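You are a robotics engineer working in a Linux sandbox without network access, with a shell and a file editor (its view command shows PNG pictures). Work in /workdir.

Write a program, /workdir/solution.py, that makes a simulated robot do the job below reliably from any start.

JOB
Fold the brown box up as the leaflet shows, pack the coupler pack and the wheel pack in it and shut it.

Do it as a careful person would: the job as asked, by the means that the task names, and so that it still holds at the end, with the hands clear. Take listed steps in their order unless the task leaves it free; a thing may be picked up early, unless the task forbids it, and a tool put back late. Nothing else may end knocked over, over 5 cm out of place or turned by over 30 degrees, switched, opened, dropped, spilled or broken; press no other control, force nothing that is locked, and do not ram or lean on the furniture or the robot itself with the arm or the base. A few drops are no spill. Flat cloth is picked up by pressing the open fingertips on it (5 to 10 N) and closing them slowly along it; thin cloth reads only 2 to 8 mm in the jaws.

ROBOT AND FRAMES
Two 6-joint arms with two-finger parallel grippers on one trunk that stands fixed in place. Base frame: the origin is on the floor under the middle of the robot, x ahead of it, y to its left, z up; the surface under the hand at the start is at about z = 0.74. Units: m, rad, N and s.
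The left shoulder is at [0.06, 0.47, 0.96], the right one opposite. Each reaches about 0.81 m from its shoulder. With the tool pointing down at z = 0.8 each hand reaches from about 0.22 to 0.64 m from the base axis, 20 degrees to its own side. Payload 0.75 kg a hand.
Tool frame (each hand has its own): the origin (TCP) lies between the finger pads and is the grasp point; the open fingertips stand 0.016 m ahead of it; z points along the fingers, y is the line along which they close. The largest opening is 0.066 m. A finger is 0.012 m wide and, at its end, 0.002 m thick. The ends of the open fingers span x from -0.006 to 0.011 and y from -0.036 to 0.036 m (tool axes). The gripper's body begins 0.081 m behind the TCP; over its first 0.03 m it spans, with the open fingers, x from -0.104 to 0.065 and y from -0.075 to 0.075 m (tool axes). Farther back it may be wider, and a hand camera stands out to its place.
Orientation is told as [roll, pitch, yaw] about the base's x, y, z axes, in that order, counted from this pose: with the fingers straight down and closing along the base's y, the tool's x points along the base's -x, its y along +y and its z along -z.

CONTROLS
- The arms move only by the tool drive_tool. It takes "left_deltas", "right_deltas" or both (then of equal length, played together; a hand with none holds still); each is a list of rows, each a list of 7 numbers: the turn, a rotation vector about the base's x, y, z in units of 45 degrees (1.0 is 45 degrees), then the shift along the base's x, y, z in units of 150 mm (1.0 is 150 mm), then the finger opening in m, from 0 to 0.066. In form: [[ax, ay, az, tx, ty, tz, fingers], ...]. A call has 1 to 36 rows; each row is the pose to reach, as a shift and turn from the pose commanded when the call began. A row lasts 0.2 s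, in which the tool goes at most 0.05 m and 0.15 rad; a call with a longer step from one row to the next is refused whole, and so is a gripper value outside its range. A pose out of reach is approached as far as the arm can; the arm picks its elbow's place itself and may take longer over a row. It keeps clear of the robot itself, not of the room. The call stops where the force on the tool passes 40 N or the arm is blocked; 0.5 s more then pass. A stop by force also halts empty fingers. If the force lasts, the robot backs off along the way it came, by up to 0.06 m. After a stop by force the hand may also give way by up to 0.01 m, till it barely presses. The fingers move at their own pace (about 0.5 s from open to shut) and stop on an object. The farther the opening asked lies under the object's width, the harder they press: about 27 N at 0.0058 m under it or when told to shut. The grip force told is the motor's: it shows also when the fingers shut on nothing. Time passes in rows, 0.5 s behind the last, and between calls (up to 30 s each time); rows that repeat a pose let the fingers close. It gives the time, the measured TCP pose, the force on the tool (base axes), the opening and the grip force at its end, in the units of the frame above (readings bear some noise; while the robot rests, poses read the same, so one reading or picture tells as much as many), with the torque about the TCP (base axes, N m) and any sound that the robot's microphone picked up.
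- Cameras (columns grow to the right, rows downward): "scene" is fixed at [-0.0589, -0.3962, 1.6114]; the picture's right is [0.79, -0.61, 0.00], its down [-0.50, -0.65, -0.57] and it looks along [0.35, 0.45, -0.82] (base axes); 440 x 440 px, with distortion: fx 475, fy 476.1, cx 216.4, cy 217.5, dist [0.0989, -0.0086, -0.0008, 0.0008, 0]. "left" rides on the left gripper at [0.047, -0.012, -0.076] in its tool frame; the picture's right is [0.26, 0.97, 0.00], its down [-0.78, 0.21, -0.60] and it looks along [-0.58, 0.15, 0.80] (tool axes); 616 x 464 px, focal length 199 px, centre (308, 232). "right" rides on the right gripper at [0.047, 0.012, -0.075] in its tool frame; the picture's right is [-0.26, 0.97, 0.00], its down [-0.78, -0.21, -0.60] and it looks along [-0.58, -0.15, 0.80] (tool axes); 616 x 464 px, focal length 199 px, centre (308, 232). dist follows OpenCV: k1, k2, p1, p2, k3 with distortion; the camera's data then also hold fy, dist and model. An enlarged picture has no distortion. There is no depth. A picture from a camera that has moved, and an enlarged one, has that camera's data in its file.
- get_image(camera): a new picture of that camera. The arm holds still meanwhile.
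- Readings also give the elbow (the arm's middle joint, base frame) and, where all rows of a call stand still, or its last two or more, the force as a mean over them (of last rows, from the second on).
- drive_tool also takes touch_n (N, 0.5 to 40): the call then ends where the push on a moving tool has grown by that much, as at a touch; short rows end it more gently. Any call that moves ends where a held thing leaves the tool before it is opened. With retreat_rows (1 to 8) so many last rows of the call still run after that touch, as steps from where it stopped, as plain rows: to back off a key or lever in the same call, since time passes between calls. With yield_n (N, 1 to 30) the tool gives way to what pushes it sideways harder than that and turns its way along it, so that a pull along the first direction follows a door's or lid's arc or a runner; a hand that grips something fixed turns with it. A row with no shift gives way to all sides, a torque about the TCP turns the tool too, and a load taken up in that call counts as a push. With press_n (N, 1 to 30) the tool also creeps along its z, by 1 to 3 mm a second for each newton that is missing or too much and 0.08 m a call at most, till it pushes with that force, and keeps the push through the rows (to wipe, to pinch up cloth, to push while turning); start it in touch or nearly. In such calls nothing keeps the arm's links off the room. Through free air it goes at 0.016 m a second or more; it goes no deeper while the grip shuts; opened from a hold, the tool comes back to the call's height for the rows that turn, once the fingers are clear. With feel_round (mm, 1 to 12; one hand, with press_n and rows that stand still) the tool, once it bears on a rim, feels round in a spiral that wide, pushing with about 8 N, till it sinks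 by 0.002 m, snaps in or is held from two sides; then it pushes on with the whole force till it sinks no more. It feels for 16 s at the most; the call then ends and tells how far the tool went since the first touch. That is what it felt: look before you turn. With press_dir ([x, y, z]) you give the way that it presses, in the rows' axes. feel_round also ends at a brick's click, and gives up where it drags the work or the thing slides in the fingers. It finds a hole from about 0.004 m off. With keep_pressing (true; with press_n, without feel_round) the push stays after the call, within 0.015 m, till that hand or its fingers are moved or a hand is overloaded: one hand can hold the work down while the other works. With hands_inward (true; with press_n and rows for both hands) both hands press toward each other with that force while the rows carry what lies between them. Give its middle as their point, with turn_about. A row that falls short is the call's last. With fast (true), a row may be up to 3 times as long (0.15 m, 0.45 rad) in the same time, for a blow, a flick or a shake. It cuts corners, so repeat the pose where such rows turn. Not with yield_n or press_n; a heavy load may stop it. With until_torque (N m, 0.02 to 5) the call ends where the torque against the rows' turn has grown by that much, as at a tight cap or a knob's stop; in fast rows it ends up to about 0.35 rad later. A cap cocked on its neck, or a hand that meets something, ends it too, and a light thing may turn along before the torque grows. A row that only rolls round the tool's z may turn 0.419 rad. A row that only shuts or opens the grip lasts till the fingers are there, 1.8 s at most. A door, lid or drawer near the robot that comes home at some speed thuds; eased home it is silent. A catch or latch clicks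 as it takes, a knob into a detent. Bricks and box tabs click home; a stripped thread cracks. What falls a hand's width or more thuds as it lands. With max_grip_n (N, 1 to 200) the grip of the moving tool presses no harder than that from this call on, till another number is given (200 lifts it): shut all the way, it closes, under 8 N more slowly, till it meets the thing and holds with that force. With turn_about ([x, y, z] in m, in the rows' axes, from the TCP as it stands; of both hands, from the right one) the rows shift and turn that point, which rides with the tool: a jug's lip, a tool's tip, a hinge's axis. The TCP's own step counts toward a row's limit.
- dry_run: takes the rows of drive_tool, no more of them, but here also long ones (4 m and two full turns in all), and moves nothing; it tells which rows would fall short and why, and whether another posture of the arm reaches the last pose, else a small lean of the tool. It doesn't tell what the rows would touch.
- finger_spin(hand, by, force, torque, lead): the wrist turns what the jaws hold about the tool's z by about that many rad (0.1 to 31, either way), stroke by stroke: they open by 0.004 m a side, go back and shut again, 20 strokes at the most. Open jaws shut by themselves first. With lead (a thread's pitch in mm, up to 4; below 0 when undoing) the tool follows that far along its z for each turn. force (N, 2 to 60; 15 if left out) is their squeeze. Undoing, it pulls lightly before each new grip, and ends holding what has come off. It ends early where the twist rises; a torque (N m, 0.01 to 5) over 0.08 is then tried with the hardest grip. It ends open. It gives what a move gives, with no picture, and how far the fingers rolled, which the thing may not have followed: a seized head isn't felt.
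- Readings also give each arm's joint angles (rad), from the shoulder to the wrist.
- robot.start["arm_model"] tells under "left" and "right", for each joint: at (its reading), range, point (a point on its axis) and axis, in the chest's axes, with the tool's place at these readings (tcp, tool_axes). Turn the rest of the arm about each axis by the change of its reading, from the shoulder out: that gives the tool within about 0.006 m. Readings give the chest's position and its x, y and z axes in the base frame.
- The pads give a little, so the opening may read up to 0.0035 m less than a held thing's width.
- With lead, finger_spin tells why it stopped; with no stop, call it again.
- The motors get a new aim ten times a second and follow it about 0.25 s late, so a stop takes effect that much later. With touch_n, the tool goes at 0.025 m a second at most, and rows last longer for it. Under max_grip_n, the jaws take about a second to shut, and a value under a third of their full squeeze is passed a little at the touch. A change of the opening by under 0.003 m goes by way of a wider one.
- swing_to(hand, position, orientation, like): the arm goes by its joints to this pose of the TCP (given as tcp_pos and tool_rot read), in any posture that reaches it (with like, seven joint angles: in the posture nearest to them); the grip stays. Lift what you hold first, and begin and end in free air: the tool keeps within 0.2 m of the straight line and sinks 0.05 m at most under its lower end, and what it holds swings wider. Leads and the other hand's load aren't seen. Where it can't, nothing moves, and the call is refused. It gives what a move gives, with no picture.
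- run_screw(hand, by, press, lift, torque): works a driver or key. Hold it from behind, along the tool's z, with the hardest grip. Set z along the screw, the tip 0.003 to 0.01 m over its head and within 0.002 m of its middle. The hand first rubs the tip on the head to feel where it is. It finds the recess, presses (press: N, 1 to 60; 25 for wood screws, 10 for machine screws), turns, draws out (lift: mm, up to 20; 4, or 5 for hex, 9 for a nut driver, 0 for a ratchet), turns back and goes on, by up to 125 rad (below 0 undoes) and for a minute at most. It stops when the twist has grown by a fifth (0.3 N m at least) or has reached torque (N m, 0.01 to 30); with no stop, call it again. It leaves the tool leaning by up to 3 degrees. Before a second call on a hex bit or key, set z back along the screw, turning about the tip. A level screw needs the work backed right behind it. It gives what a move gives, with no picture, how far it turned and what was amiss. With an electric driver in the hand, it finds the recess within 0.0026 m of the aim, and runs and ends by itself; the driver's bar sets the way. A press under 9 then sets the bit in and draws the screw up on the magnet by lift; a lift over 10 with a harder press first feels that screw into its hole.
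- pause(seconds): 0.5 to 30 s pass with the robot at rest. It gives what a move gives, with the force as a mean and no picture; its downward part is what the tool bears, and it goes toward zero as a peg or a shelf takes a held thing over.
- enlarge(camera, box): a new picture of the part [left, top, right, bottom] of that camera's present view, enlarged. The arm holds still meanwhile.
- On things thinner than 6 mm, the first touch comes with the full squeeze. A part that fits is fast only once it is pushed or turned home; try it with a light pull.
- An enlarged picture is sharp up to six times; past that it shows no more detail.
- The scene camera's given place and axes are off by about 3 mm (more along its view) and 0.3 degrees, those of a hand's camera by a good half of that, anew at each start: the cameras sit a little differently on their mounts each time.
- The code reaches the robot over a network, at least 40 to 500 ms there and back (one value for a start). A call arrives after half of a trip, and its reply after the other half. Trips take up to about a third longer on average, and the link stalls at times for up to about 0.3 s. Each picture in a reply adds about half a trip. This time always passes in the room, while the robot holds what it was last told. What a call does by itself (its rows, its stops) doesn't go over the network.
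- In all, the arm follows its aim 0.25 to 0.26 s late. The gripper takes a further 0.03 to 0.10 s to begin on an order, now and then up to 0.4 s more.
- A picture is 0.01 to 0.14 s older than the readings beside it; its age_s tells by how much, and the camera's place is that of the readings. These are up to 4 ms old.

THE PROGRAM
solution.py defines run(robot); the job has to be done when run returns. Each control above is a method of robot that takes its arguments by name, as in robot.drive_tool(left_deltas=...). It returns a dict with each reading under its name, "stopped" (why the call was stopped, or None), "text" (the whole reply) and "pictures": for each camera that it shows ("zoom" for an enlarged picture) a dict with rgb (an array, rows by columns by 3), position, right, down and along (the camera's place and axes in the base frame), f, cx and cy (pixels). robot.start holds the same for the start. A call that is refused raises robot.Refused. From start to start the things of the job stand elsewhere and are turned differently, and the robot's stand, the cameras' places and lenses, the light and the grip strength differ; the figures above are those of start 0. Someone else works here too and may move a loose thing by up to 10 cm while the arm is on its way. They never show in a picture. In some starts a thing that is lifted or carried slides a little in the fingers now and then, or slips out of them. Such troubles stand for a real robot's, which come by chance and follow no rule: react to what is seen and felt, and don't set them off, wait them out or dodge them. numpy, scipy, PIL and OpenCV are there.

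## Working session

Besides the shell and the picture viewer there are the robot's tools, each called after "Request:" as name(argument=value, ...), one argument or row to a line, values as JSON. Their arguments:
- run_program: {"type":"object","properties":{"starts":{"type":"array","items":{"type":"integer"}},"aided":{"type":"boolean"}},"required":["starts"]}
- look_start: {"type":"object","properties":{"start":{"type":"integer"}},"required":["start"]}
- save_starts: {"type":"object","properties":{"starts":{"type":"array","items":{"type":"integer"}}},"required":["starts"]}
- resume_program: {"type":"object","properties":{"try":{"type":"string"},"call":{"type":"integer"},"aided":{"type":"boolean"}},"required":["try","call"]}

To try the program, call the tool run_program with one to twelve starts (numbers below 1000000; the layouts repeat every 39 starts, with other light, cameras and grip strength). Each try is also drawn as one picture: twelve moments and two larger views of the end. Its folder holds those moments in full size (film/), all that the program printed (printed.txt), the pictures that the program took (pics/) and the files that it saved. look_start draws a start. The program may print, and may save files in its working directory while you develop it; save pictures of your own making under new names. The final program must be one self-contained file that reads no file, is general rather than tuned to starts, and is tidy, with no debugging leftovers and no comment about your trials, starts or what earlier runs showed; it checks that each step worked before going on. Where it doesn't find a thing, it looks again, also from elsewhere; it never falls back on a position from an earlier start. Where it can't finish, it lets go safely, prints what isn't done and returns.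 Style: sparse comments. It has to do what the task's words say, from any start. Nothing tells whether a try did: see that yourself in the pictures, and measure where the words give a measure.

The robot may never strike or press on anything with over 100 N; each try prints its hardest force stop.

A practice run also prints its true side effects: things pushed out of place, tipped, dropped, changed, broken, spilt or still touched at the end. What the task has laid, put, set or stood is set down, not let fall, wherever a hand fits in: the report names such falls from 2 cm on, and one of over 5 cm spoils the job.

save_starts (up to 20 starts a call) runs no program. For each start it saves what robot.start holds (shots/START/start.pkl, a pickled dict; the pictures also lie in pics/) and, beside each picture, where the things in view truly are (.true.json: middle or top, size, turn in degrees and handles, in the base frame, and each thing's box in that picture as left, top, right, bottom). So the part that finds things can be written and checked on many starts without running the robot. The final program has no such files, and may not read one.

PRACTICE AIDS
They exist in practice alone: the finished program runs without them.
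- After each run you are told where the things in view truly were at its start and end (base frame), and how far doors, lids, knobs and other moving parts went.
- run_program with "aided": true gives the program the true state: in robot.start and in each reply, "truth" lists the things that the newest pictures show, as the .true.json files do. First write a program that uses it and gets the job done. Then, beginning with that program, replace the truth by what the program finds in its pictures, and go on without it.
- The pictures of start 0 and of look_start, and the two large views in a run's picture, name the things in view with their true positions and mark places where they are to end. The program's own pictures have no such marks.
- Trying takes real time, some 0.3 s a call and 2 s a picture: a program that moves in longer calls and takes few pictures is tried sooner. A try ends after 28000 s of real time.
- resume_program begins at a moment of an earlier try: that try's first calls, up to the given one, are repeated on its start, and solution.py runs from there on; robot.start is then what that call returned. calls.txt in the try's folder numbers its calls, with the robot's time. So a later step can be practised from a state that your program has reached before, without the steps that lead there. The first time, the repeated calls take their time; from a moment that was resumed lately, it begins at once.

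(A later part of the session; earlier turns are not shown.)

```bash
cd /workdir && cat dev/eye.py
```

```text
def sample_blank():
    """Points along all panel edges with their directions, and a map of the flat blank with one panel number per mm."""
    rim, label = [], np.full((520, 320), -1, np.int16)
    for k, (_, _, _, outline) in enumerate(PANELS.values()):
        outline = np.array(outline, float)
        cv2.fillPoly(label, [np.int32(np.round(outline + LABEL_ORIGIN))], k)
        sense = np.sign(cv2.contourArea(np.float32(outline), True))
        for a, b in zip(outline, np.roll(outline, -1, 0)):
            n = int(norm(b - a) / 6)
            rim += [(k, *(a + (b - a) * (i + 0.5) / n), 1.5, *(sense * (b - a) / norm(b - a)), 0) for i in range(n) if n > 1]
    rim = np.array(rim)
    return rim[:, 0].astype(int), rim[:, 1:4], rim[:, 4:], label


def carried_by(name):
    return [NAMES.index(name)] + [k for child in NAMES if PANELS[child][0] == name for k in carried_by(child)]


NAMES, LABEL_ORIGIN = list(PANELS), np.array([160, 200])
RIM_PANEL, RIM_POINT, RIM_ALONG, LABEL = sample_blank()
CELL, PACK = 0.005, np.array([75, 50])
GROUND = np.dstack([*np.meshgrid(np.arange(0.05, 0.85, CELL), np.arange(-0.7, 0.7, CELL)), np.full((280, 160), TABLE)])
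PLAY = np.array([0.6e-3] * 3 + [3e-3] * 3)
FINGERTIPS = {'left': [((243, 172), (0.85, -0.53), (8.4, -33.3, 12)), ((378, 208), (-0.55, -0.83), (7.8, 32.6, 12))],
              'right': [((373, 172), (-0.85, -0.53), (7.5, 34.0, 12)), ((238, 208), (0.55, -0.83), (6.7, -33.0, 12))]}


def unit(v):
    return v / norm(v, axis=-1, keepdims=True)


def dot(a, b):
    return np.sum(a * b, -1)


def ramp(x, low, high):
    return np.clip((x - low) / (high - low), 0, 1)


def read(image, pixels):
    pixels = np.float32(pixels)
    return cv2.remap(image, pixels.reshape(len(pixels), -1, 2), None, cv2.INTER_LINEAR).reshape(pixels.shape[:-1] + image.shape[2:])


class View:
    """A picture, its camera's place and colour maps; `card` is 1 on card, -1 off it and 0 where it is too dark to tell."""

    def __init__(self, picture, arm=None):
        self.rgb, self.f, self.centre = picture['rgb'], picture['f'], np.array([picture['cx'], picture['cy']]) - 0.5
        if 'dist' in picture:
            lens, ideal = [np.array([[self.f, 0, self.centre[0]], [0, f, self.centre[1]], [0, 0, 1]]) for f in (picture['fy'], self.f)]
            self.rgb = cv2.undistort(self.rgb, lens, np.array(picture['dist'], float), None, ideal)
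        self.given = np.array(picture['position']), exp(log(np.c_[picture['right'], picture['down'], picture['along']]))
        self.arm, self.play = arm, np.zeros(6)
        if arm:
            self.q = arm.q
            p, R = chain(arm.side, arm.q)[:2]
            self.given = R.T @ (self.given[0] - p), R.T @ self.given[1]
        self.seat()
        rgb = cv2.GaussianBlur(np.float32(self.rgb), (0, 0), 0.8) + 1
        r, g, b = cv2.split(rgb)
        grey = rgb[(g > 70) & (g < 245) & (r < 1.35 * b)]
        cast = np.median(grey / grey[:, 1:2], 0) if len(grey) else np.ones(3, np.float32)
        self.light, self.brown = np.maximum(r, g), r - 1.22 * cast[0] / cast[2] * b
        self.card = ramp(self.brown, 6, 16) * (g > 0.42 * r) - ramp(self.brown, 0, -10) * ramp(g, 50, 75)
        r, g, b = cv2.split(rgb / cast)
        self.packs = {'wheel pack': ramp(r - 1.2 * g, 10, 25) * (abs(g - b) < 0.25 * (r - b)),
                      'coupler pack': ramp(np.minimum(g, b) - 1.1 * r, 6, 16) * (b < 1.5 * g)}

    def seat(self):
        eye, axes = self.given
        if self.arm:
            p, R = self.arm.pose(self.q)
            eye, axes = p + R @ (eye + self.arm.mount - TIP), R @ exp(self.arm.model[SQUINT]) @ axes
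        self.eye, self.axes = eye + self.play[:3], exp(self.play[3:]) @ axes

    def lever(self):
        """How the camera shifts and turns with each number of the arm's model."""
        _, R, P, A = chain(self.arm.side, self.q)
        joints = np.c_[np.cross(A, self.eye - P), A].T
        return np.c_[joints, joints * gravity(self.arm.side, self.q), np.eye(6, 3), np.eye(6, 3, -3) @ R]

    def project(self, points):
        d = (points - self.eye) @ self.axes
        return np.where(d[..., 2:] > 0.01, self.f * d[..., :2] / np.maximum(d[..., 2:], 0.01) + self.centre, -999)

    def ray(self, pixel):
        return unit(self.axes @ [*(pixel - self.centre), self.f])

    def shadow(self, points, z=TABLE):
        """Where the lines of sight through these points meet a level plane."""
        return self.eye + (points - self.eye) * (z - self.eye[2]) / np.minimum(points[..., 2:] - self.eye[2], -0.01)


def measure_mount(views):
    """How far a hand's camera sits from its given place, from where it sees the open fingertips."""
    light, H, b = np.max([view.light for view in views], 0), 0, 0
    for at, way, tip in FINGERTIPS[views[0].arm.side]:
        patch = cv2.resize(cv2.getRectSubPix(light, (40, 40), at), None, fx=4, fy=4, interpolation=cv2.INTER_CUBIC)
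        dark = (np.argwhere(patch < np.mean(np.percentile(patch, [5, 70])))[:, ::-1] - 79.5) / 4
        pixel = at + dark[dark @ way > np.max(dark @ way) - 7].mean(0)
        for view in views:
            ray = view.given[1] @ view.axes.T @ view.ray(pixel)
            across = np.eye(3) - np.outer(ray, ray)
            H, b = H + across, b + across @ (np.array(tip) * MM - view.given[0])
    return np.linalg.solve(H, b)


def fill(shape, polygons):
    mask = np.zeros(shape, np.uint8)
    for polygon in polygons:
        cv2.fillConvexPoly(mask, cv2.convexHull(np.int32(np.clip(polygon, -9999, 9999) * 16)), 1, cv2.LINE_8, 4)
    return mask


def search(views, box, yaws, within=9.0):
    """The place on the table at which the box's outline explains the views best, and its score."""
    maps = [read(view.card, view.project(GROUND)) for view in views]
    near, best = norm(GROUND[..., :2] - box.place[:2], axis=-1) < within, (-np.inf, box.place)
    for yaw in yaws:
        slabs, score = box.moved([*box.place[:2], yaw]).slabs(), 0
        for view, seen in zip(views, maps):
            mask = fill((161, 161), [(view.shadow(slab)[:, :2] - box.place[:2]) / CELL + 80 for slab in slabs])
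            score += cv2.filter2D(seen, -1, np.float32(2.0 * mask - cv2.dilate(mask, np.ones((11, 11)))), borderType=cv2.BORDER_CONSTANT)
        if score[near].max() > best[0]:
            best = score[near].max(), np.r_[GROUND[near][score[near].argmax(), :2], yaw]
    return best


def outline(view, box):
    """Edge points in sight: panel, place, outward direction across the line of sight, and whether no card lies behind."""
    R, t = box.placed()
    along, face = np.einsum('nij,nj->ni', R[RIM_PANEL], RIM_ALONG), R[RIM_PANEL, :, 2]
    out = np.cross(along, face) * box.mirror
    points = np.einsum('nij,nj->ni', R[RIM_PANEL], RIM_POINT * MM) + t[RIM_PANEL]
    sight = points - view.eye
    points -= 1.5 * MM * face * np.sign(dot(out, sight) * dot(face, sight))[:, None]
    across = unit(np.cross(along, sight))
    across *= np.sign(dot(across, out))[:, None]
    rays, eye = (points + 4 * MM * across - view.eye) @ R, (view.eye - t)[:, None] @ R
    depth = (1.5 * MM - eye[..., 2]) / np.where(rays[..., 2] == 0, 1e-9, rays[..., 2])
    spot = np.int32(np.clip((eye + depth[..., None] * rays)[..., :2] / MM + LABEL_ORIGIN + 0.5, 0, [319, 519]))
    gap = (np.where(LABEL[spot[..., 1], spot[..., 0]] == np.arange(len(R))[:, None], depth, 99).min(0) - 1) * norm(sight, axis=1)
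    keep = gap > 0.008
    return RIM_PANEL[keep], points[keep], across[keep], gap[keep] > 1


def probes(view, points, across):
    """Pixels of edge points, the edges' outward normals in the picture, and pixels per metre along these."""
    pixels = view.project(points)
    normal = unit((across @ view.axes)[:, :2])
    return pixels, normal, np.maximum(dot(view.project(points + 1e-4 * across) - pixels, normal) / 1e-4, 1)


def gaps(view, box, reach):
    """How far the card's edges against the table lie outside the expected ones; nan where there is none within reach."""
    panel, points, across, free = outline(view, box)
    pixels, normal, scale = probes(view, points, across)
    steps = np.arange(-int(reach * 1600) - 8, int(reach * 1600) + 9) / 2
    lines = pixels[:, None] + normal[:, None] * steps[:, None]
    card, brown = read(view.card, lines), read(view.brown, lines)
    fall = brown[:, 5:-7] - brown[:, 7:-5]
    peak = (fall >= np.roll(fall, 1, 1)) & (fall > np.roll(fall, -1, 1)) & (card[:, :-12] > 0.3) & (card[:, 12:] < -0.3)
    peak[:, [0, -1]] = False
    k = np.argmax(peak * fall * np.exp(-(steps[6:-6] / steps[-1]) ** 2), 1)
    a, b, c = [fall[np.arange(len(k)), k + i] for i in (-1, 0, 1)]
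    gap = np.where(peak.any(1), steps[k + 6] + 0.25 * (c - a) / np.maximum(2 * b - a - c, 1e-6), np.nan) / scale
    middle = len(steps) // 2
    keep = free & (peak.any(1) | (abs(card[:, middle - 6] * card[:, middle + 6]) > 0.5))
    return panel[keep], points[keep], across[keep], gap[keep]


def wide_gaps(view, box, reach):
    """The same from a search over the table, for a camera that may be far off."""
    found = box.moved(search([view], box, box.place[2] + np.linspace(-2.4, 2.4, 13) * reach, reach)[1])
    panel, seen, across, _ = gaps(view, found, 15 * MM)
    points = box.world(found.local(seen))
    return panel, points, across, dot(seen - points, across)


def fit(views, box, names=(), reaches=(14, 9, 6, 4, 3, 3), arms=()):
    """Adjust the box's place, the named creases and the given arms' models to the edges."""
    spread = np.r_[0.02, 0.02, 0.1, [0.2] * len(names), np.tile(SPREAD, len(arms))]
    n, first = len(spread), 3 + len(names)
    for reach in np.array(reaches) * MM:
        H, b, parts = np.diag(spread ** -2.0), np.zeros(n), []
        b[first:] = np.ravel([(NOMINAL - arm.model) / SPREAD ** 2 for arm in arms])
        R, t = box.placed()
        for view in views:
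            panel, points, across, gap = (gaps if reach < 0.03 else wide_gaps)(view, box, reach)
            J = np.zeros((len(gap), n + 6))
            J[:, :2], J[:, 2] = across[:, :2], np.cross(points - box.world(0 * Z), across)[:, 2]
            for column, name in enumerate(names, 3):
                k, (_, at, way, _) = NAMES.index(name), PANELS[name]
                swing = np.cross(R[k] @ [way[1], -way[0], 0] * box.mirror, points - R[k] @ [*at, 1.5] * MM - t[k])
                J[:, column] = np.isin(panel, carried_by(name)) * dot(swing, across)
            J[:, n:] = -np.c_[across, np.cross(points - view.eye, across)]
            if view.arm in arms:
                column = first + len(SPREAD) * arms.index(view.arm)
                J[:, column:column + len(SPREAD)] = J[:, n:] @ view.lever()
            weight = np.nan_to_num(1 / (1 + (3 * gap / reach) ** 2)) / (1.5 * MM + reach / 10) ** 2
            A, g = J.T @ (J * weight[:, None]), J.T @ (weight * np.nan_to_num(gap))
            part = np.linalg.solve(A[n:, n:] + np.diag(PLAY ** -2.0), np.c_[A[n:, :n], g[n:] - view.play / PLAY ** 2])
            H += A[:n, :n] - A[:n, n:] @ part[:, :n]
            b += g[:n] - A[:n, n:] @ part[:, n]
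            parts.append(part)
        step = np.linalg.solve(H, b)
        box.place = box.place + step[:3]
        for name, by in zip(names, step[3:]):
            box.angle[name] += deg(by)
        for arm, by in zip(arms, step[first:].reshape(-1, len(SPREAD))):
            arm.model = arm.model + by
        for view, part in zip(views, parts):
            view.play = view.play + part[:, n] - part[:, :n] @ step
            view.seat()


def agreement(views, box):
    gap = np.concatenate([gaps(view, box, 3 * MM)[3] for view in views])
    return np.sum(abs(gap) < 2.5 * MM) / max(len(gap), 40)


def overlap(views, box):
    slabs = box.slabs()
    return sum(float(np.vdot(fill(view.card.shape, [view.project(slab) for slab in slabs]), view.card)) for view in views)


def find_blank(scene):
    found = [(*search([scene], Box(0.37, 0, 0, mirror), rad(np.arange(-60, 61, 2.5))), mirror) for mirror in (1, -1)]
    _, place, mirror = max(found, key=lambda one: one[0])
    box = Box(*place, mirror)
    fit([scene], box)
    return box


def track(views, box, names):
    """Bring the box's place and the named creases into line with the views; False if they do not show it."""
    for far_off in (False, True):
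        guess = box.moved(search(views, box, box.place[2] + rad(np.arange(-44, 45, 4)), 0.15)[1] if far_off else box.place)
        for _ in range(2):
            fit(views, guess, reaches=(14, 9, 6))
            for name in names:
                now = guess.angle[name]
                guess.angle[name] = max([now, *range(-40, 121, 4)],
                                        key=lambda a: overlap(views, guess.moved(guess.place, {name: a})) - 6 * abs(a - now))
        fit(views, guess, names)
        if agreement(views, guess) > 0.6:
            box.place = guess.place
            box.angle.update(guess.angle)
            return True
    return False


def find_pack(views, name, around=(0.4, 0), within=0.6):
    """Roughly where the views show most of a pack's colour; None if that is too little."""
    seen = sum(read(view.packs[name], view.project(GROUND + 0.005 * Z)) for view in views)
    seen = (cv2.GaussianBlur(seen, (0, 0), 4) - cv2.GaussianBlur(seen, (0, 0), 10)) * (norm(GROUND[..., :2] - around[:2], axis=-1) < within)
    return GROUND[np.unravel_index(seen.argmax(), seen.shape)] if seen.max() > 0.1 else None


def measure_pack(view, name, rough):
    """Middle and long axis of a pack seen from above; None unless the whole of it shows."""
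    pixels = np.argwhere(view.packs[name] > 0.9)[:, ::-1]
    points = view.shadow(view.eye + np.c_[pixels - view.centre, np.full(len(pixels), view.f)] @ view.axes.T, TABLE + 0.017)
    points = points[norm(points - rough, axis=1) < 0.065]
    if len(points) < 200:
        return None
    middle, size, angle = cv2.minAreaRect(np.float32(points[:, :2] / MM))
    axes, middle = turn(Z, rad(angle + 90 * (size[0] < size[1]))).T[:2], np.r_[np.array(middle) * MM, TABLE]
    excess = np.sort(size)[::-1] - PACK
    if np.all(excess > -5) and np.all(excess < 12):
        return middle + (np.maximum(excess - 1, 0) * MM / 2 * np.sign(axes @ (middle - view.eye))) @ axes, axes[0]


def find_edge(views):
    """How far ahead the table begins."""
    card = np.array([read(view.card, view.project(GROUND[50:230])) for view in views])
    table = ((card < -0.5).sum(0) > (card > 0.5).sum(0) + 2).mean(0) > 0.2
    return max(GROUND[0, ~table & (GROUND[0, :, 0] < 0.34), 0], default=0)


def find_leaflet(views):
    """The two ends of the leaflet's foot: a straight line on the table behind which everything is brighter."""
    rise, best = 0, (-np.inf, None)
    for view in views:
        pixels = view.project(GROUND)
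        light = np.where(read(view.card, pixels) < -0.5, np.log(read(view.light, pixels) + 1), np.nan)
        rise += np.nan_to_num(np.clip(np.gradient(light, axis=1), -0.08, 0.08))
    behind = (GROUND[..., 0] > 0.42) & (GROUND[..., 0] < 0.78) & (abs(GROUND[..., 1]) < 0.3)
    for yaw in rad(np.arange(-30, 31)):
        ends = np.outer([-0.21, 0.21], turn(Z, yaw)[:2, 1])
        score = cv2.filter2D(rise, -1, np.float32(fill((101, 101), [ends / CELL + 50])))[behind]
        if score.max() > best[0]:
            best = score.max(), GROUND[behind][score.argmax(), :2] + ends
    return best[1]
```

```bash
cd /workdir && sed -n 1,290p dev/job.py
```

```text
SURVEY = [((0, -180, 260), 90, 12, 0), ((0, -140, 230), 0, 0, 0), ((-20, -120, 190), 165, 0, 0),
          ((-60, -160, 150), 120, -15, 0), ((50, -120, 110), 55, 20, 0), ((-30, -130, 110), 90, 35, -90)]
GLANCES = ((0, 0), (-25, 20), (15, -25), (-20, -25))
PACKS = ('wheel pack', 'coupler pack')


def tipped(R, out, angle):
    """Tool axes turned the way a panel that points along `out` turns as it folds."""
    return turn(np.cross(out, Z), rad(angle)) @ R


def polar(out, angle, r):
    return r * (out * np.cos(rad(angle)) + Z * np.sin(rad(angle)))


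def ear(s, e):
    return FLANK[s] + (' front ear' if e < 0 else ' back ear')


def on_strip(front, over, r=47.1):
    """A point of the inner wall, from the foot of the front wall."""
    return polar(-Y, front, 51) + polar(-Y, front + over / 2, 6.7) + polar(-Y, front + over, r)


def between(points, step):
    points = np.array(points, float)
    return np.vstack([np.linspace(a, b, int(np.max(abs(b - a)) / step) + 2)[1:] for a, b in zip(points, points[1:])])


class Job:
    def __init__(self, robot):
        self.rig = Rig(robot)
        self.take_sides(Box(0.36, 0, 0, 1))
        self.views, self.spots, self.edge, self.leaflet = [], {}, None, None

    def take_sides(self, box):
        self.box, self.angle = box, box.angle
        self.hands = self.rear, self.fore = [Hand(arm, box) for arm in self.rig.arms[::box.mirror]]

    def go(self):
        if not self.rig.go():
            raise Trouble('a hand was stopped on its way')

    def picture(self, arm=None):
        self.go()
        camera = arm.side if arm else 'scene'
        return View(self.rig.call('get_image', camera=camera)['pictures'][camera], arm)

    def view_from(self, poses):
        """A picture of each hand from each of these poses, which the left hand takes in mirror image."""
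        views, middle = [], np.clip(self.box.world(55 * Y)[1], -0.06, 0.06)
        for p, *how in poses:
            for arm in self.rig.arms:
                Hand(arm, Box(0.36, middle, 0, -SIGN[arm.side])).over(p, aim(*how), 66, z=max(self.box.top() + 30, 85))
            self.go()
            for arm in self.rig.arms:
                arm.trim()
                views.append(self.picture(arm))
        return views

    def stand_aside(self, arm):
        Hand(arm, Box(0.33, 0, 0, -SIGN[arm.side])).over((0, -400, 260), aim(70, 0), 66, z=200)

    def overview(self):
        for arm in self.rig.arms:
            self.stand_aside(arm)
        return self.picture()

    def survey(self):
        """Find the blank, and use its outline to calibrate both arms."""
        scene = View(self.rig.robot.start['pictures']['scene'])
        for _ in range(3):
            self.take_sides(find_blank(scene))
            self.views = self.view_from(SURVEY[::-1])
            for arm in self.rig.arms:
                arm.mount = measure_mount([view for view in self.views if view.arm is arm])
            fit(self.views, self.box, reaches=(90, 40, 20, 14, 9, 6, 4, 3, 3, 3), arms=self.rig.arms)
            if min(agreement([view], self.box) for view in self.views) > 0.4:
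                self.edge, self.leaflet = find_edge(self.views), find_leaflet(self.views)
                self.spots = {name: find_pack(self.views, name) for name in PACKS}
                return
            for arm in self.rig.arms:
                arm.model = NOMINAL
            scene = self.overview()
        raise Trouble('the blank was not found')

    def look(self, *names):
        """Measure where the box is and how far the named creases are bent."""
        self.views = []
        for pose in SURVEY[:3]:
            self.views += self.view_from([pose])
            if track(self.views, self.box, names):
                return
        raise Trouble('the box was lost from sight')

    def let_go(self):
        """Break off whatever the hands were doing: set a held pack down, open, and back away."""
        for hand in self.hands:
            hand.arm.forget()
        for hand in self.hands:
            if hand.arm.grip == 0 and hand.arm.width > 0.04:
                with suppress(Trouble):
                    hand.line([*hand.pose()[0][:2], 7], step=8)
                self.rig.go()
            hand.hold(2).hold(3, grip=hand.arm.width / MM + 18)
            with suppress(Trouble):
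                hand.back(70)
            self.rig.go()
            hand.arm.trim()

    def achieve(self, what, done, act, names=(), tries=4):
        for attempt in range(tries):
            if done():
                return
            try:
                act(attempt)
                self.go()
            except Trouble as trouble:
                print(f'While trying to {what}: {trouble}.')
                self.let_go()
            self.look(*names)
        if not done():
            raise Trouble(f'could not {what}')

    def place_for(self, s):
        """Where the box should lie for work on its far side (1), its near side (-1) or the rest (0)."""
        m = self.box.mirror
        at_front, at_floor, at_lid = np.interp(m * np.array([-0.12, 0, 0.2]), self.leaflet[:, 1], self.leaflet[:, 0])
        if s > 0:
            return np.array([min(0.372, at_front - 0.19, at_floor - 0.19), -0.01 * m, 0])
        if s < 0:
            x = max(0.404, self.edge + 0.165)
            return np.array([x, -0.01 * m, m * np.clip((x + 0.14 - at_lid) / 0.19, 0, 0.2)])
        return np.array([np.clip(min(at_floor, at_lid) - 0.18, 0.356, 0.368), -0.01 * m, -0.05 * m])

    def lies_at(self, place, within):
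        return norm((self.box.place - place) * [1, 1, 0.12]) < within * MM

    def drag(self, place, holds):
        old = self.box.place
        for t in np.linspace(0, 1, int(norm((place - old) * [1, 1, 0.2]) / 0.008) + 2):
            self.box.place = old + (place - old) * t
            for hand, p, R in holds:
                hand.line(p, R)

    def slide(self, s, within=12):
        """Press on both ends of the blank and slide it over the table."""
        def act(_):
            holds = []
            for hand, v, heading in ((self.fore, -100, 90), (self.rear, 180, -90)):
                u = np.clip((0.36 - self.box.world(v * Y)[0]) / MM, -45, 45)
                holds.append((hand, (u, v, 5), aim(heading, 20)))
                hand.press(*holds[-1][1:], force=8)
            self.go()
            self.drag(place, holds)
        place = self.place_for(s)
        self.achieve('slide the blank into reach', lambda: self.lies_at(place, within), act)

    def raise_side(self, s, push):
        """Press one fingertip on a side's free edge, carry it up and bend the side well past upright."""
        out, hand, name = s * X, self.fore, FLANK[s] + ' side'
        angle, R = max(self.angle[name], 0), tipped(aim(90, 12 + 10 * s), out, -7)
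        centre = np.array([s * SIDE_U, -25, 0]) - polar(out, -7, 33)
        under = np.clip(50 * np.sin(rad(angle)), 0, 11)

        def tip(a):
            return centre + (polar(out, a, 50.2) - np.interp(a, [50, 85], [under, 11]) * Z if a < 90 else polar(out, a, 39))
        self.rear.press((-s * 45, 42, 7), aim(-90, 30, 180), 20, grip=40)
        self.go()
        start = tip(angle) + 8 * out
        hand.over(start, R, 66).line(start + 14 * Z).line(start + 2 * Z, step=4)
        if under < 10:
            hand.hold(1, force=-3 * Z)
            self.go()
            centre += hand.landed() + 2 * Z
            hand.line(tip(angle), step=3, force=-8 * out - 2 * Z).hold(3).hold(2, force=-8 * out - 14 * Z)
            self.go()
            bent = hand.error() @ out
            for angle in np.linspace(angle, 30, 16)[1:]:
                hand.line(tip(angle), force=-push * out)
            self.peek(hand)
            if hand.error() @ out < bent - 8:
                return
        for a in np.linspace(angle, 152, 15)[1:]:
            hand.line(tip(a), force=polar(out, a + 90, 1 + a / 45) - np.interp(a, [30, 80], [push * (under < 10), 0]) * out)
        hand.hold(1, force=polar(out, 235, 9))
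        self.peek(hand)
        self.rig.call('pause', seconds=10)
        hand.line(tip(110), force=(0, 0, 0)).line(tip(70)).rise()
        self.angle[name] = 90

    def fold_side(self, s):
        def act(attempt):
            self.slide(s)
            self.raise_side(s, (7, 7, 8.5, 6)[attempt % 4])
        name = FLANK[s] + ' side'
        self.achieve('fold up the ' + name, lambda: self.angle[name] > 80, act, [name], tries=10)

    def fold_ear(self, s, e):
        hand, name = self.fore if e < 0 else self.rear, ear(s, e)
        hinge = np.array([s * SIDE_U, e * EAR_V, 26])

        def arc(start, end, n):
            return [(hinge + turn(Z, rad(a)) @ Y * 34 * e, aim(heading + a, 0)) for a in np.linspace(start, end, n) * s * e]
        for heading in (-90 * e, 90 * e):
            path = arc(max(self.angle[name], 0), 147 + 4 * e, 16)
            if hand.follows(path):
                break
        p, R = path[0]
        lean = 40 * np.cos(rad(self.angle[FLANK[s] + ' side'])) * s * X
        hand.over(p + lean, R, 36).line(p + lean).line(p, grip=0).hold(2)
        self.pinched(hand, name, 1, 5)
        hand.trace(path)
        self.peek(hand)
        self.rig.call('pause', seconds=6)
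        self.pinched(hand, name, 1, 5)
        hand.trace(arc(147 + 4 * e, 88, 7)).hold(2, grip=30).rise()
        self.angle[name] = 87

    def pinched(self, hand, name, thinnest, thickest):
        self.go()
        if not thinnest < hand.arm.width / MM < thickest:
            raise Trouble(f'the {name} is not between the fingers')

    def fold_ears(self, e):
        def act(_):
            self.slide(0, 15)
            other = self.rear if e < 0 else self.fore
            other.press((0, 190, 5) if e < 0 else (0, -150, 5), aim(90 * e, 30), grip=66)
            self.go()
            for s in FLANK:
                if self.angle[ear(s, e)] < 70:
                    self.fold_ear(s, e)
        names = [ear(s, e) for s in FLANK]
        self.achieve('turn the ears in', lambda: all(self.angle[name] >= 70 for name in names), act, names)

    def rock(self):
        """Hold the box by a side and tip it over its front crease, so that the front wall stays a little raised."""
        hand, hinge, p, R = self.fore, FRONT_V * Y, np.array([-SIDE_U, -22, 10]), aim(90, 3)
        self.stand_aside(self.rear.arm)
        hand.over(p, R, 30).line(p)
        self.go()
        hand.hold(3, grip=0)
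        self.pinched(hand, 'side', 1, 5)
        path = [(hinge + tipped(p - hinge, Y, a), tipped(R, Y, a)) for a in np.linspace(0, 45, 10)]
        hand.trace(path).hold(5).trace(path[::-1])
        self.go()
        hand.hold(2, grip=30).rise()
        self.angle['front'] = 15

    def roll_front(self):
        """Raise the front wall with one finger, roll the inner wall over the ears and squeeze it in."""
        hand = self.fore
        now = np.array([self.angle['front'], self.angle['top'] + self.angle['inner']])

        def at(tip, lean, width=66):
            return FRONT_V * Y + tip + polar(-Y, -lean, width / 2), aim(90, lean, -90)

        def behind(front, over):
            tip = on_strip(front, over, 36) - np.interp(front + over, [30, 90], [13, 0]) * Z
            return np.maximum(tip, [0, -200, 4]), np.interp(front + over, [50, 130], [0, 22])
        self.rear.press((0, 38, 7), aim(-90, 32, 180), grip=20)
        self.go()
        tip, lean = behind(*now)
        hand.over(*at(tip - 32 * Y, lean), 66, z=110).line(*at(tip - 32 * Y, lean))
        for front, over in between([now, np.maximum(now, (50, 15)), np.maximum(now, (80, 50)), (92, 75), (92, 92)], 6):
            hand.line(*at(*behind(front, over)), force=polar(-Y, max(front + over + 70, 170), 2.5))
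        self.peek(hand)
        for w, z, lean, width, push in ((42, 48, 15, 48, 3), (39, 36, 5, 41, 6), (30, 17, 3, 31, 9)):
            hand.line(*at(w * Y + z * Z, lean, width), step=4, grip=width, force=-push * Z)
            self.peek(hand)
        for _ in range(3):
            high = hand.pose()[0][2] - 11
            if high > 1.5:
                hand.shift(-high * Z)
                self.peek(hand)
        hand.shift(-10 * Y, grip=0, force=(0, 0, 0)).hold(2)
        self.peek(hand)

    def seat_tabs(self):
        """Squeeze the double wall and push it down beside each tab until both have clicked."""
        hand, R = self.fore, aim(90, 0, -90)
        for u, grip in ((45, 5.5), (45, 2.3), (-45, 5.5), (-45, 2.3)):
            if self.rig.clicks < 2:
                p = np.array([u, FRONT_V + 3.3, 22])
                hand.over(p, R, 26).line(p)
                self.go()
                hand.hold(3, grip=grip)
```

```bash
cd /workdir && sed -n 290,545p dev/job.py; cat dev/dbg.py; cat dev/n.sh dev/v.sh dev/mockall.sh
```

```text
                hand.hold(3, grip=grip)
                self.pinched(hand, 'front wall', 6, 14)
                hand.shift(-10 * Z, step=2, force=-14 * Z)
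                self.peek(hand)
                hand.line(p, force=(0, 0, 0)).hold(2).hold(2, grip=26)

    def fold_front(self):
        def rolled():
            return self.angle['front'] > 75 and self.angle['top'] + self.angle['inner'] > 140

        def act(_):
            if rolled():
                return self.seat_tabs()
            self.slide(0, 20)
            if on_strip(self.angle['front'], self.angle['top'] + self.angle['inner'])[2] < 14:
                return self.rock()
            self.roll_front()
        self.achieve('lock the front wall', lambda: rolled() and self.rig.clicks >= 2, act, ['front', 'top', 'inner'], tries=8)

    def hold_front(self):
        p, R = (0, FRONT_V + 3.3, 16), aim(90, 0, -90)
        self.fore.over(p, R, 26).line(p)
        self.go()
        self.fore.hold(3, grip=0)
        self.pinched(self.fore, 'front wall', 6, 12)
        if not self.lies_at(self.place_for(0), 10):
            self.drag(self.place_for(0), [(self.fore, p, R)])
        self.fore.hold(1, force=-8 * Z)
        self.rig.sync()

    def let_go_front(self):
        self.rig.sync()
        self.fore.hold(2, force=(0, 0, 0))
        self.go()
        self.fore.hold(2, grip=26).rise()

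    def raise_back(self):
        """Tip the box so that the lid comes off the table, take the lid and stand it upright."""
        fore, rear, hinge, held = self.fore, self.rear, FRONT_V * Y, self.fore.pose(True)

        def rocked(p, R, by):
            return hinge + tipped(p - hinge, Y, by), tipped(R, Y, by)

        def lid(back, by=0):
            p, R = self.box.clasp('lid', (0, 225), -90, 90, {'back': back, 'lid': 0})
            return rocked(p, tipped(R, Y, max(30 - back - by, 0)), by)
        start = self.angle['back']
        tilt = max(20 - start, 0)
        fore.trace((rocked(*held, a) for a in np.linspace(0, tilt, 6)), force=(0, 0, 0))
        p, R = lid(start, tilt)
        rear.over(p - 95 * R[:, 2], R, 66, z=130)
        self.rig.sync()
        rear.line(p)
        self.go()
        rear.hold(3, grip=0)
        self.pinched(rear, 'lid', 1, 20)
        for t in np.linspace(0, 1, 6):
            self.rig.sync()
            fore.line(*rocked(*held, tilt - tilt * t))
            rear.line(*lid(start + (35 - start) * t, tilt - tilt * t))
        fore.hold(1, force=-8 * Z)
        rear.trace(lid(a) for a in np.linspace(35, 92, 10)).hold(20)
        self.peek(rear)
        rear.trace(lid(a) for a in np.linspace(92, 43, 8)).hold(2, grip=50).back(95)
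        self.angle['back'] = 40

    def fold_wing(self, s):
        hand, name = self.rear, FLANK[s] + ' wing'

        def at(a):
            return self.box.clasp(name, (s * 126, 209), -90 - s * np.interp(a, [60, 145], [0, 28]), -90 * s, {name: a})
        start = max(self.angle[name], 20)
        p, R = at(self.angle[name])[0], at(start)[1]
        hand.over(p - 100 * R[:, 2], R, 50).line(p)
        self.go()
        hand.hold(2, grip=0).trace(at(a) for a in np.linspace(start, 160, 15))
        self.peek(hand)
        self.pinched(hand, name, 1, 6)
        self.rig.call('pause', seconds=6)
        hand.trace(at(a) for a in np.linspace(160, 98, 7)).hold(2, grip=30).back(100)
        self.angle[name] = 90

    def fold_flap(self):
        def at(back, flap):
            return self.box.clasp('flap', (0, 270), -90, 90, {'back': back, 'flap': flap})
        hand, now = self.rear, (self.angle['back'], self.angle['flap'])
        p, R = at(*now)
        hand.over(p - 50 * R[:, 2], R, 50).line(p)
        self.go()
        hand.hold(2, grip=0).trace(at(*a) for a in between([now, (20, 120)], 8))
        self.peek(hand)
        self.pinched(hand, 'flap', 1, 6)
        self.rig.call('pause', seconds=3)
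        hand.trace(at(*a) for a in between([(20, 120), (now[0] - 3, 68)], 8)).hold(2, grip=40).back(50)
        self.angle['flap'] = 66

    def fold_lid(self):
        def holding(work, *args):
            def act(_):
                self.hold_front()
                work(*args)
                self.let_go_front()
            return act
        angle, names = self.angle, ['back', 'lid', 'flap', 'far wing', 'near wing']
        self.achieve('raise the back wall', lambda: angle['back'] > 25, holding(self.raise_back), names)
        self.achieve('fold the far wing', lambda: angle['far wing'] > 80, holding(self.fold_wing, 1), names)
        self.achieve('fold the near wing', lambda: angle['near wing'] > 80, holding(self.fold_wing, -1), names)
        self.achieve('fold the flap', lambda: angle['flap'] > 45, holding(self.fold_flap), names)

    def shut_lid(self):
        """Carry the lid over with one finger while the other backs the box; the front hand tucks the flap in."""
        fore, rear, angle = self.fore, self.rear, self.angle

        def behind(along, back, lid):
            R, t = self.box.frames({'back': back, 'lid': lid})['lid']
            p = R @ [0, LID_V + along, 0] + t
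            lean = min(deg(np.arccos(np.clip((BACK_V + 2 - p[1]) / 66, 0, 1))), 48)
            return p - polar(-Y, lean, 34), aim(-90, lean, 90)

        def before(lid, flap):
            R, t = self.box.frames({'back': 90, 'lid': lid, 'flap': flap})['flap']
            return R @ [0, FLAP_V + 22, -3] + t
        fore.press((0, FRONT_V + 3, 58), aim(90, 40), 12, grip=66)
        start = 112, angle['back'] - 10, angle['lid']
        p, R = behind(*start)
        rear.over(p + 50 * Y, R, 66, z=170).line(p + 50 * Y).line(p)
        self.go()
        rear.trace(behind(*a) for a in between([start, (112, 62, 10), (56, 75, 10), (56, 91, 35), (56, 91, 52)], 8))
        self.go()
        fore.hold(1, force=(0, 0, 0)).shift((0, -5, 6)).line((0, -105, 72)).line(before(62, 60) - 25 * Y)
        self.rig.sync()
        rear.line(*behind(56, 91, 62), step=4)
        self.peek(fore)
        for flap in np.linspace(60, 112, 6):
            fore.line(before(62, flap), force=(flap - 60) / 12 * Y)
        self.peek(fore)
        for lid in np.linspace(62, 76, 7):
            fore.line(before(lid, 112))
            rear.line(*behind(56, 91, lid))
        self.peek(fore)
        fore.shift((0, -25, 10), force=(0, 0, 0))
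        for lid in np.linspace(76, 90, 7):
            rear.line(*behind(56, 91, lid), force=-6 * Z)
        self.peek(fore)
        fore.press((0, -45, 58), aim(90, 35), 15, grip=66)
        self.peek(fore)
        self.rig.call('pause', seconds=10)
        angle.update(back=89, lid=91, flap=88)

    def shut(self):
        def act(_):
            self.fold_lid()
            self.shut_lid()
        self.achieve('shut the lid', lambda: self.angle['back'] + self.angle['lid'] > 174, act, ['back', 'lid', 'flap', 'far wing', 'near wing'])

    def hover(self, hand, spot, axis, z):
        """A pose over a pack with the jaws across it, leaning along it if the arm cannot reach otherwise."""
        p, axis = self.box.local(spot), axis @ self.box.axes()
        for lean in (0, 15, -15, 30, -30):
            ways = [aim(deg(np.arctan2(axis[1], axis[0])) + half, lean) for half in (0, 180)]
            ways = [R for R in ways if hand.follows([(p + z * Z, R), (p, R)])]
            if ways:
                return p, max(ways, key=lambda R: -R[0, 0]), lean
        raise Trouble('a pack is out of reach')

    def locate(self, name):
        """Find a pack and measure it from above; tells the hand that is over it, its middle and its long axis."""
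        height = max(self.box.top() + 25, 110)
        for glance in GLANCES * 2:
            if self.spots[name] is None:
                self.spots[name] = find_pack(self.view_from(SURVEY[:3]) + [self.overview()], name)
                continue
            hand, other = sorted(self.hands, key=lambda one: norm(shoulder(one.arm.side) - self.spots[name]))
            self.stand_aside(other.arm)
            p, R, _ = self.hover(hand, self.spots[name] + np.r_[glance, 0] * MM, X, height)
            hand.over(p, R, 66, z=height)
            view = self.picture(hand.arm)
            hand.arm.trim()
            self.spots[name] = find_pack([view], name, self.spots[name], 0.16)
            found = self.spots[name] is not None and measure_pack(view, name, self.spots[name])
            if found:
                return hand, *found
        raise Trouble(f'the {name} was not found')

    def carry(self, name, hand, spot, axis, to):
        tall = self.box.top() + 25
        height = tall if max(self.box.local(spot)[1], to[1]) > BACK_V else min(tall, 75)
        p, R, lean = self.hover(hand, spot, axis, max(height, 85))
        ways = sorted((aim(90, lean), aim(-90, lean)), key=lambda way: norm(log(way @ R.T)))
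        paths = [[(p + height * Z, R), (0.15 * p + 0.85 * to + height * Z, way), (to + min(height, 75) * Z, way), (to + 18 * Z, way)] for way in ways]
        if not any(map(hand.follows, paths)):
            raise Trouble(f'the {name} cannot be brought to its place')
        hand.over(p, R, 66, z=max(height, 85)).line(p + 30 * Z).line(p + 3 * Z, step=8)
        self.peek(hand)
        hand.hold(3, grip=0)
        self.pinched(hand, name, 43, 53)
        hand.trace(next(filter(hand.follows, paths)))
        self.pinched(hand, name, 43, 53)
        hand.line(to + 3 * Z, step=4).hold(1, force=-3 * Z)
        self.peek(hand)
        hand.hold(2, grip=58, force=(0, 0, 0)).rise()
        self.spots[name] = self.box.world(to * [1, 1, 0])

    def make_room(self, name):
        """Move a pack aside if it lies where the blank or the hands have to go."""
        def aside():
            return self.spots[name] is not None and not -0.27 < self.spots[name][1] * m < 0.33

        def act(_):
            hand, spot, axis = self.locate(name)
            self.spots[name] = spot
            if not aside():
                to = max(spot[0], self.edge + 0.06), m * (0.345 if spot[1] * m > 0 else -0.29), TABLE
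                self.carry(name, hand, spot, axis, self.box.local(to))
        m = self.box.mirror
        self.achieve(f'move the {name} aside', aside, act)

    def pack(self, name, other):
        def inside(which):
            return find_pack(self.views, which, self.box.place, 0.06)

        def act(_):
            taken = inside(other)
            hand, spot, axis = self.locate(name)
            far = hand is self.fore if taken is None else self.box.local(taken)[0] < 0
            self.carry(name, hand, spot, axis, np.array([35 if far else -35, 6, 3]))
            self.stand_aside(hand.arm)
        self.achieve(f'pack the {name}', lambda: inside(name) is not None, act, ['back', 'lid', 'flap'], tries=5)

    def work(self):
        self.survey()
        for name in PACKS:
            self.make_room(name)
        for s in (1, -1):
            self.fold_side(s)
        for e in (-1, 1):
            self.fold_ears(e)
        self.fold_front()
        self.fold_lid()
        self.pack(*PACKS[::self.box.mirror])
        self.pack(*PACKS[::-self.box.mirror])
        self.shut()


def run(robot):
    job = Job(robot)
    try:
        job.work()
    except (Trouble, robot.Refused) as trouble:
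        job.let_go()
        print(f'The box is not packed and shut: {trouble}.')

import sys, pickle, time, traceback, base64, zlib, io
np.set_printoptions(precision=1, suppress=True, linewidth=200)
LOG, TRUTH, NOTES, SNAP = [], {}, [], {}
TN = {'far side': 'right side', 'near side': 'left side', 'far front ear': 'right front ear', 'near front ear': 'left front ear', 'far back ear': 'right back ear', 'near back ear': 'left back ear', 'front': 'front wall', 'top': 'wall top', 'inner': 'inner wall', 'back': 'back wall', 'lid': 'lid', 'far wing': 'right lid wing', 'near wing': 'left lid wing', 'flap': 'lid flap'}
SHORT = {k: ''.join(w[0] for w in k.split()) if ' ' in k else k for k in TN}
LAST = {}
JOB = []
def say(*a):
    NOTES.append(' '.join(str(x) for x in a))
def true_box(T):
    b = T.get('brown box')
    if not b: return None
    m = 1 if abs(b['yaw']) < 90 else -1
    box = Box(*b['centre'][:2], wrap(rad(b['yaw'] + 90 - 90 * m)), m)
    box.seen = set(); A, Bw = [np.array([0, 0, 1.5])], [b['centre']]
    ts = {}
    for k, n in TN.items():
        if m < 0: n = n.replace('right', '#').replace('left', 'right').replace('#', 'left')
        t = TRUTH.get('brown box ' + n)
        if t: box.angle[k] = t['now']
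        if 'brown box ' + n in T: box.seen.add(k); ts[k] = t
    for sg, n in FLANK.items():
        for e in (-1, 1):
            if ear(sg, e) in ts and n + ' side' not in ts:
                p = box.local(ts[ear(sg, e)]['pivot']); box.angle[n + ' side'] = deg(np.arctan2(p[2] - 1.5, sg * p[0] - SIDE_U)); box.seen.add(n + ' side')
    F = box.frames()
    for k, t in ts.items():
        if 'ear' not in k and (PANELS[k][0] == 'floor' or PANELS[k][0] in ts):
            R, o = F[PANELS[k][0]]; A.append(R @ [PANELS[k][1][0], 184.1 if 'wing' in k else PANELS[k][1][1], 1.5] + o); Bw.append(t['pivot'])
    if len(A) > 3 and not b['tilt']:
        a, w = box.world(A)[:, :2], np.array(Bw)[:, :2]; a0, w0 = a - a.mean(0), w - w.mean(0)
        box.place[2] += np.clip((a0[:, 0] * w0[:, 1] - a0[:, 1] * w0[:, 0]).sum() / (a0 ** 2).sum(), -0.009, 0.009)
        box.place[:2] += np.clip((w - box.world(A)[:, :2]).mean(0), -0.0005, 0.0005)
    box.tilt = b['tilt']
    return box
def truth_line(reply):
    T = {t['name']: t for t in reply.get('truth', [])}
    TRUTH.update(T)
    b = true_box(T)
    if not b: return ''
    LAST['box'] = b
    ch = [k for k in TN if k in b.seen and abs(b.angle[k] - LAST.get(k, 0)) > 1.2]
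    LAST.update({k: b.angle[k] for k in ch})
    return f"{b.place[0] * 1000:.0f} {b.place[1] * 1000:.0f} {deg(b.place[2]):.1f} " + (f't{b.tilt} ' if b.tilt else '') + ' '.join(f'{SHORT[k]}={b.angle[k]:.0f}' for k in ch)
_call = Rig.call
def call(self, name, **args):
    r = _call(self, name, **args)
    slim = dict(r, pictures={c: {k: v for k, v in p.items() if k != 'rgb'} for c, p in r['pictures'].items()})
    LOG.append((name, args, slim, {a.side: {k: v for k, v in vars(a).items() if k != 'rows'} for a in self.arms}))
    odd = [l[:130] for l in r['text'].split('\n') if not l.startswith(('left_', 'right_', 'chest', 'clock', 'taken', 'stops so far')) and 'joints allow' not in l]
    f = lambda v: ','.join(f'{x:.0f}' for x in v)
    st = [x.name for x in traceback.extract_stack()]
    if r['pictures']:
        t = truth_line(r)
        if 'view_from' not in st: say(' ', len(LOG) + BASE, 'pic', args['camera'][0], t)
    elif odd or name != 'pause' and 'view_from' not in st and len(args.get('left_deltas', args.get('right_deltas', []))) < 36:
        say(len(LOG) + BASE, f"t{r.get('clock'):.0f}", [x for x in st if x not in ('go', 'call', 'peek', 'pinched', 'picture')][-1], *[f"{a.side[0]}: e {f((a.pose()[0] - a.pose(a.goal)[0]) * 1000)} F {f(a.felt)} w{a.width * 1000:.1f}/{r[a.side + '_grasp_force']:.0f}" + (' BRANCH' if abs(a.q - a.goal).max() > 0.6 else '') for a in self.arms if a.side + '_deltas' in args and (abs(np.array(args[a.side + '_deltas'])[:, :6]).max() > 1e-6 or len(LOG) > 1 and LOG[-2][3][a.side]['told'][1] != a.told[1])], *[('!! ' if 'click' not in o else '** ') + o for o in odd])
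    LAST['clock'] = r.get('clock', LAST.get('clock', 0))
    return r
Rig.call = call
def snapshot(job):
    d = {k: v for k, v in vars(job).items() if k not in ('rig', 'views')}
    SNAP[len(LOG) + BASE] = pickle.dumps(([vars(a) for a in job.rig.arms], job.rig.clicks, vars(job.box), {k: v for k, v in d.items() if k not in ('box', 'fore', 'rear', 'hands', 'angle')}, {k: v for k, v in LAST.items() if k != 'box'}, TRUTH))
def peek(self, hand):
    self.go()
    if PEEK: self.rig.call('get_image', camera=hand.arm.side if hand else 'scene')
Job.peek = peek
LOOKS = []
def report(self, what, names, before):
    t = LAST.get('box'); b = self.box
    LOOKS.append((len(LOG), len(self.views), names, before, (b.place.copy(), dict(b.angle)), b.mirror, t and (t.place, t.angle)))
    e = (b.place - (t.place if t else 0)) * [1000, 1000, 57.3]
    say('##', what, len(LOG) + BASE, f"t{LAST['clock']:.0f} at {b.place[0] * 1000:.0f} {b.place[1] * 1000:.0f} {deg(b.place[2]):.1f}" + (f" err {e[0]:.1f} {e[1]:.1f} {e[2]:.1f}" if t else '') + f" q{agreement(self.views, b):.2f}/{len(self.views)}",
        *[f"{SHORT[n]}={b.angle[n]:.0f}" + (f"({t.angle[n]:.0f})" if t else '') for n in TN if n in names or t and abs(t.angle[n] - b.angle[n]) > 9])
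    snapshot(self)
_look, _survey = Job.look, Job.survey
def look(self, *names):
    before = self.box.place.copy(), dict(self.box.angle)
    try: _look(self, *names)
    finally: report(self, 'look', names, before)
def survey(self):
    try: _survey(self)
    finally: report(self, 'survey', (), None)
    say('## edge', round(self.edge, 3), 'leaflet', (self.leaflet.ravel() * 1000).round(), [v if v is None else (v[:2] * 1000).round() for v in self.spots.values()])
Job.look, Job.survey = look, survey
def print(*a): say('!!', *a)
def zoom(job, p=(0, 30, 30), r=0.2):
    job.go()
    c = job.scene; d = job.box.world(p) - c['position']; z = d @ c['along']
    u, v, k = c['cx'] + c['f'] * (d @ c['right']) / z, c['cy'] + c['f'] * (d @ c['down']) / z, c['f'] * r / z
    job.rig.call('enlarge', camera='scene', box=[int(max(0, u - k)), int(max(0, v - k)), int(min(440, u + k)), int(min(440, v + k))])
Job.zoom = zoom
def run(robot):
    if STATE:
        job = Job.__new__(Job); rig = job.rig = Rig.__new__(Rig); rig.robot = robot
        arms, rig.clicks, box, rest, last, truth = pickle.loads(zlib.decompress(base64.b64decode(STATE)))
        rig.arms = [Arm.__new__(Arm) for _ in arms]
        for a, d in zip(rig.arms, arms): vars(a).update(d)
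        b = Box(0, 0, 0, 1); vars(b).update(box); job.take_sides(b); vars(job).update(rest); LAST.update(last); TRUTH.update(truth)
    else:
        job = Job(robot); truth_line(robot.start)
        job.scene = {k: v for k, v in robot.start['pictures']['scene'].items() if k != 'rgb'}
    JOB.append(job)
    try:
        main(job); say('## DONE')
    except Exception as e:
        tb = traceback.extract_tb(e.__traceback__)
        say('!! Traceback', ' '.join(f'{f.name}:{f.lineno}' for f in tb), '|', repr(e))
    pickle.dump(LOG, open('log.pkl', 'wb')); pickle.dump(SNAP, open('snap.pkl', 'wb')); pickle.dump(LOOKS, open('looks.pkl', 'wb'))
    open('notes.txt', 'w').write('\n'.join(NOTES) + '\n')
#!/bin/bash
# n.sh run [start] : look lines and troubles
for d in /workdir/runs/$(printf %03d $1)_start${2:-*}; do echo "= ${d##*/}"; grep -E '##|!!|\*\*' $d/notes.txt | sed 's/^## look //' | cut -c1-${W:-170} | tail -${N:-99}; done
#!/bin/bash
# usage: v.sh cols size [slice]
cd /workdir; date; d=$(ls -d runs/* | tail -1); cat $d/notes.txt | tr -s ' ' | cut -c1-260 | tail -${N:-90}
python3 dev/mont.py 'pics/*[1-9]_*.png,pics/*[1-9]0_*.png,pics/[1-9]00_*.png' ${1:-4} ${2:-330} $3
cd /workdir; seq 0 38 | xargs -P2 -I{} sh -c 'python3 dev/mock.py {} | sed "s/^/{} /"' > /tmp/mockall.txt
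python3 - <<'P'
import re, collections
d = collections.defaultdict(list)
for l in open('/tmp/mockall.txt'):
    w = l.split()
    if '!!' in l or 'Error' in l: print(l.strip()[:200])
    else:
        for k, v in re.findall(r' (\w+) (-?\d+)@', l): d[w[1], k].append((int(v), int(w[0])))
for k, v in d.items(): print(*k, len(v), sorted(v)[:4])
P
```

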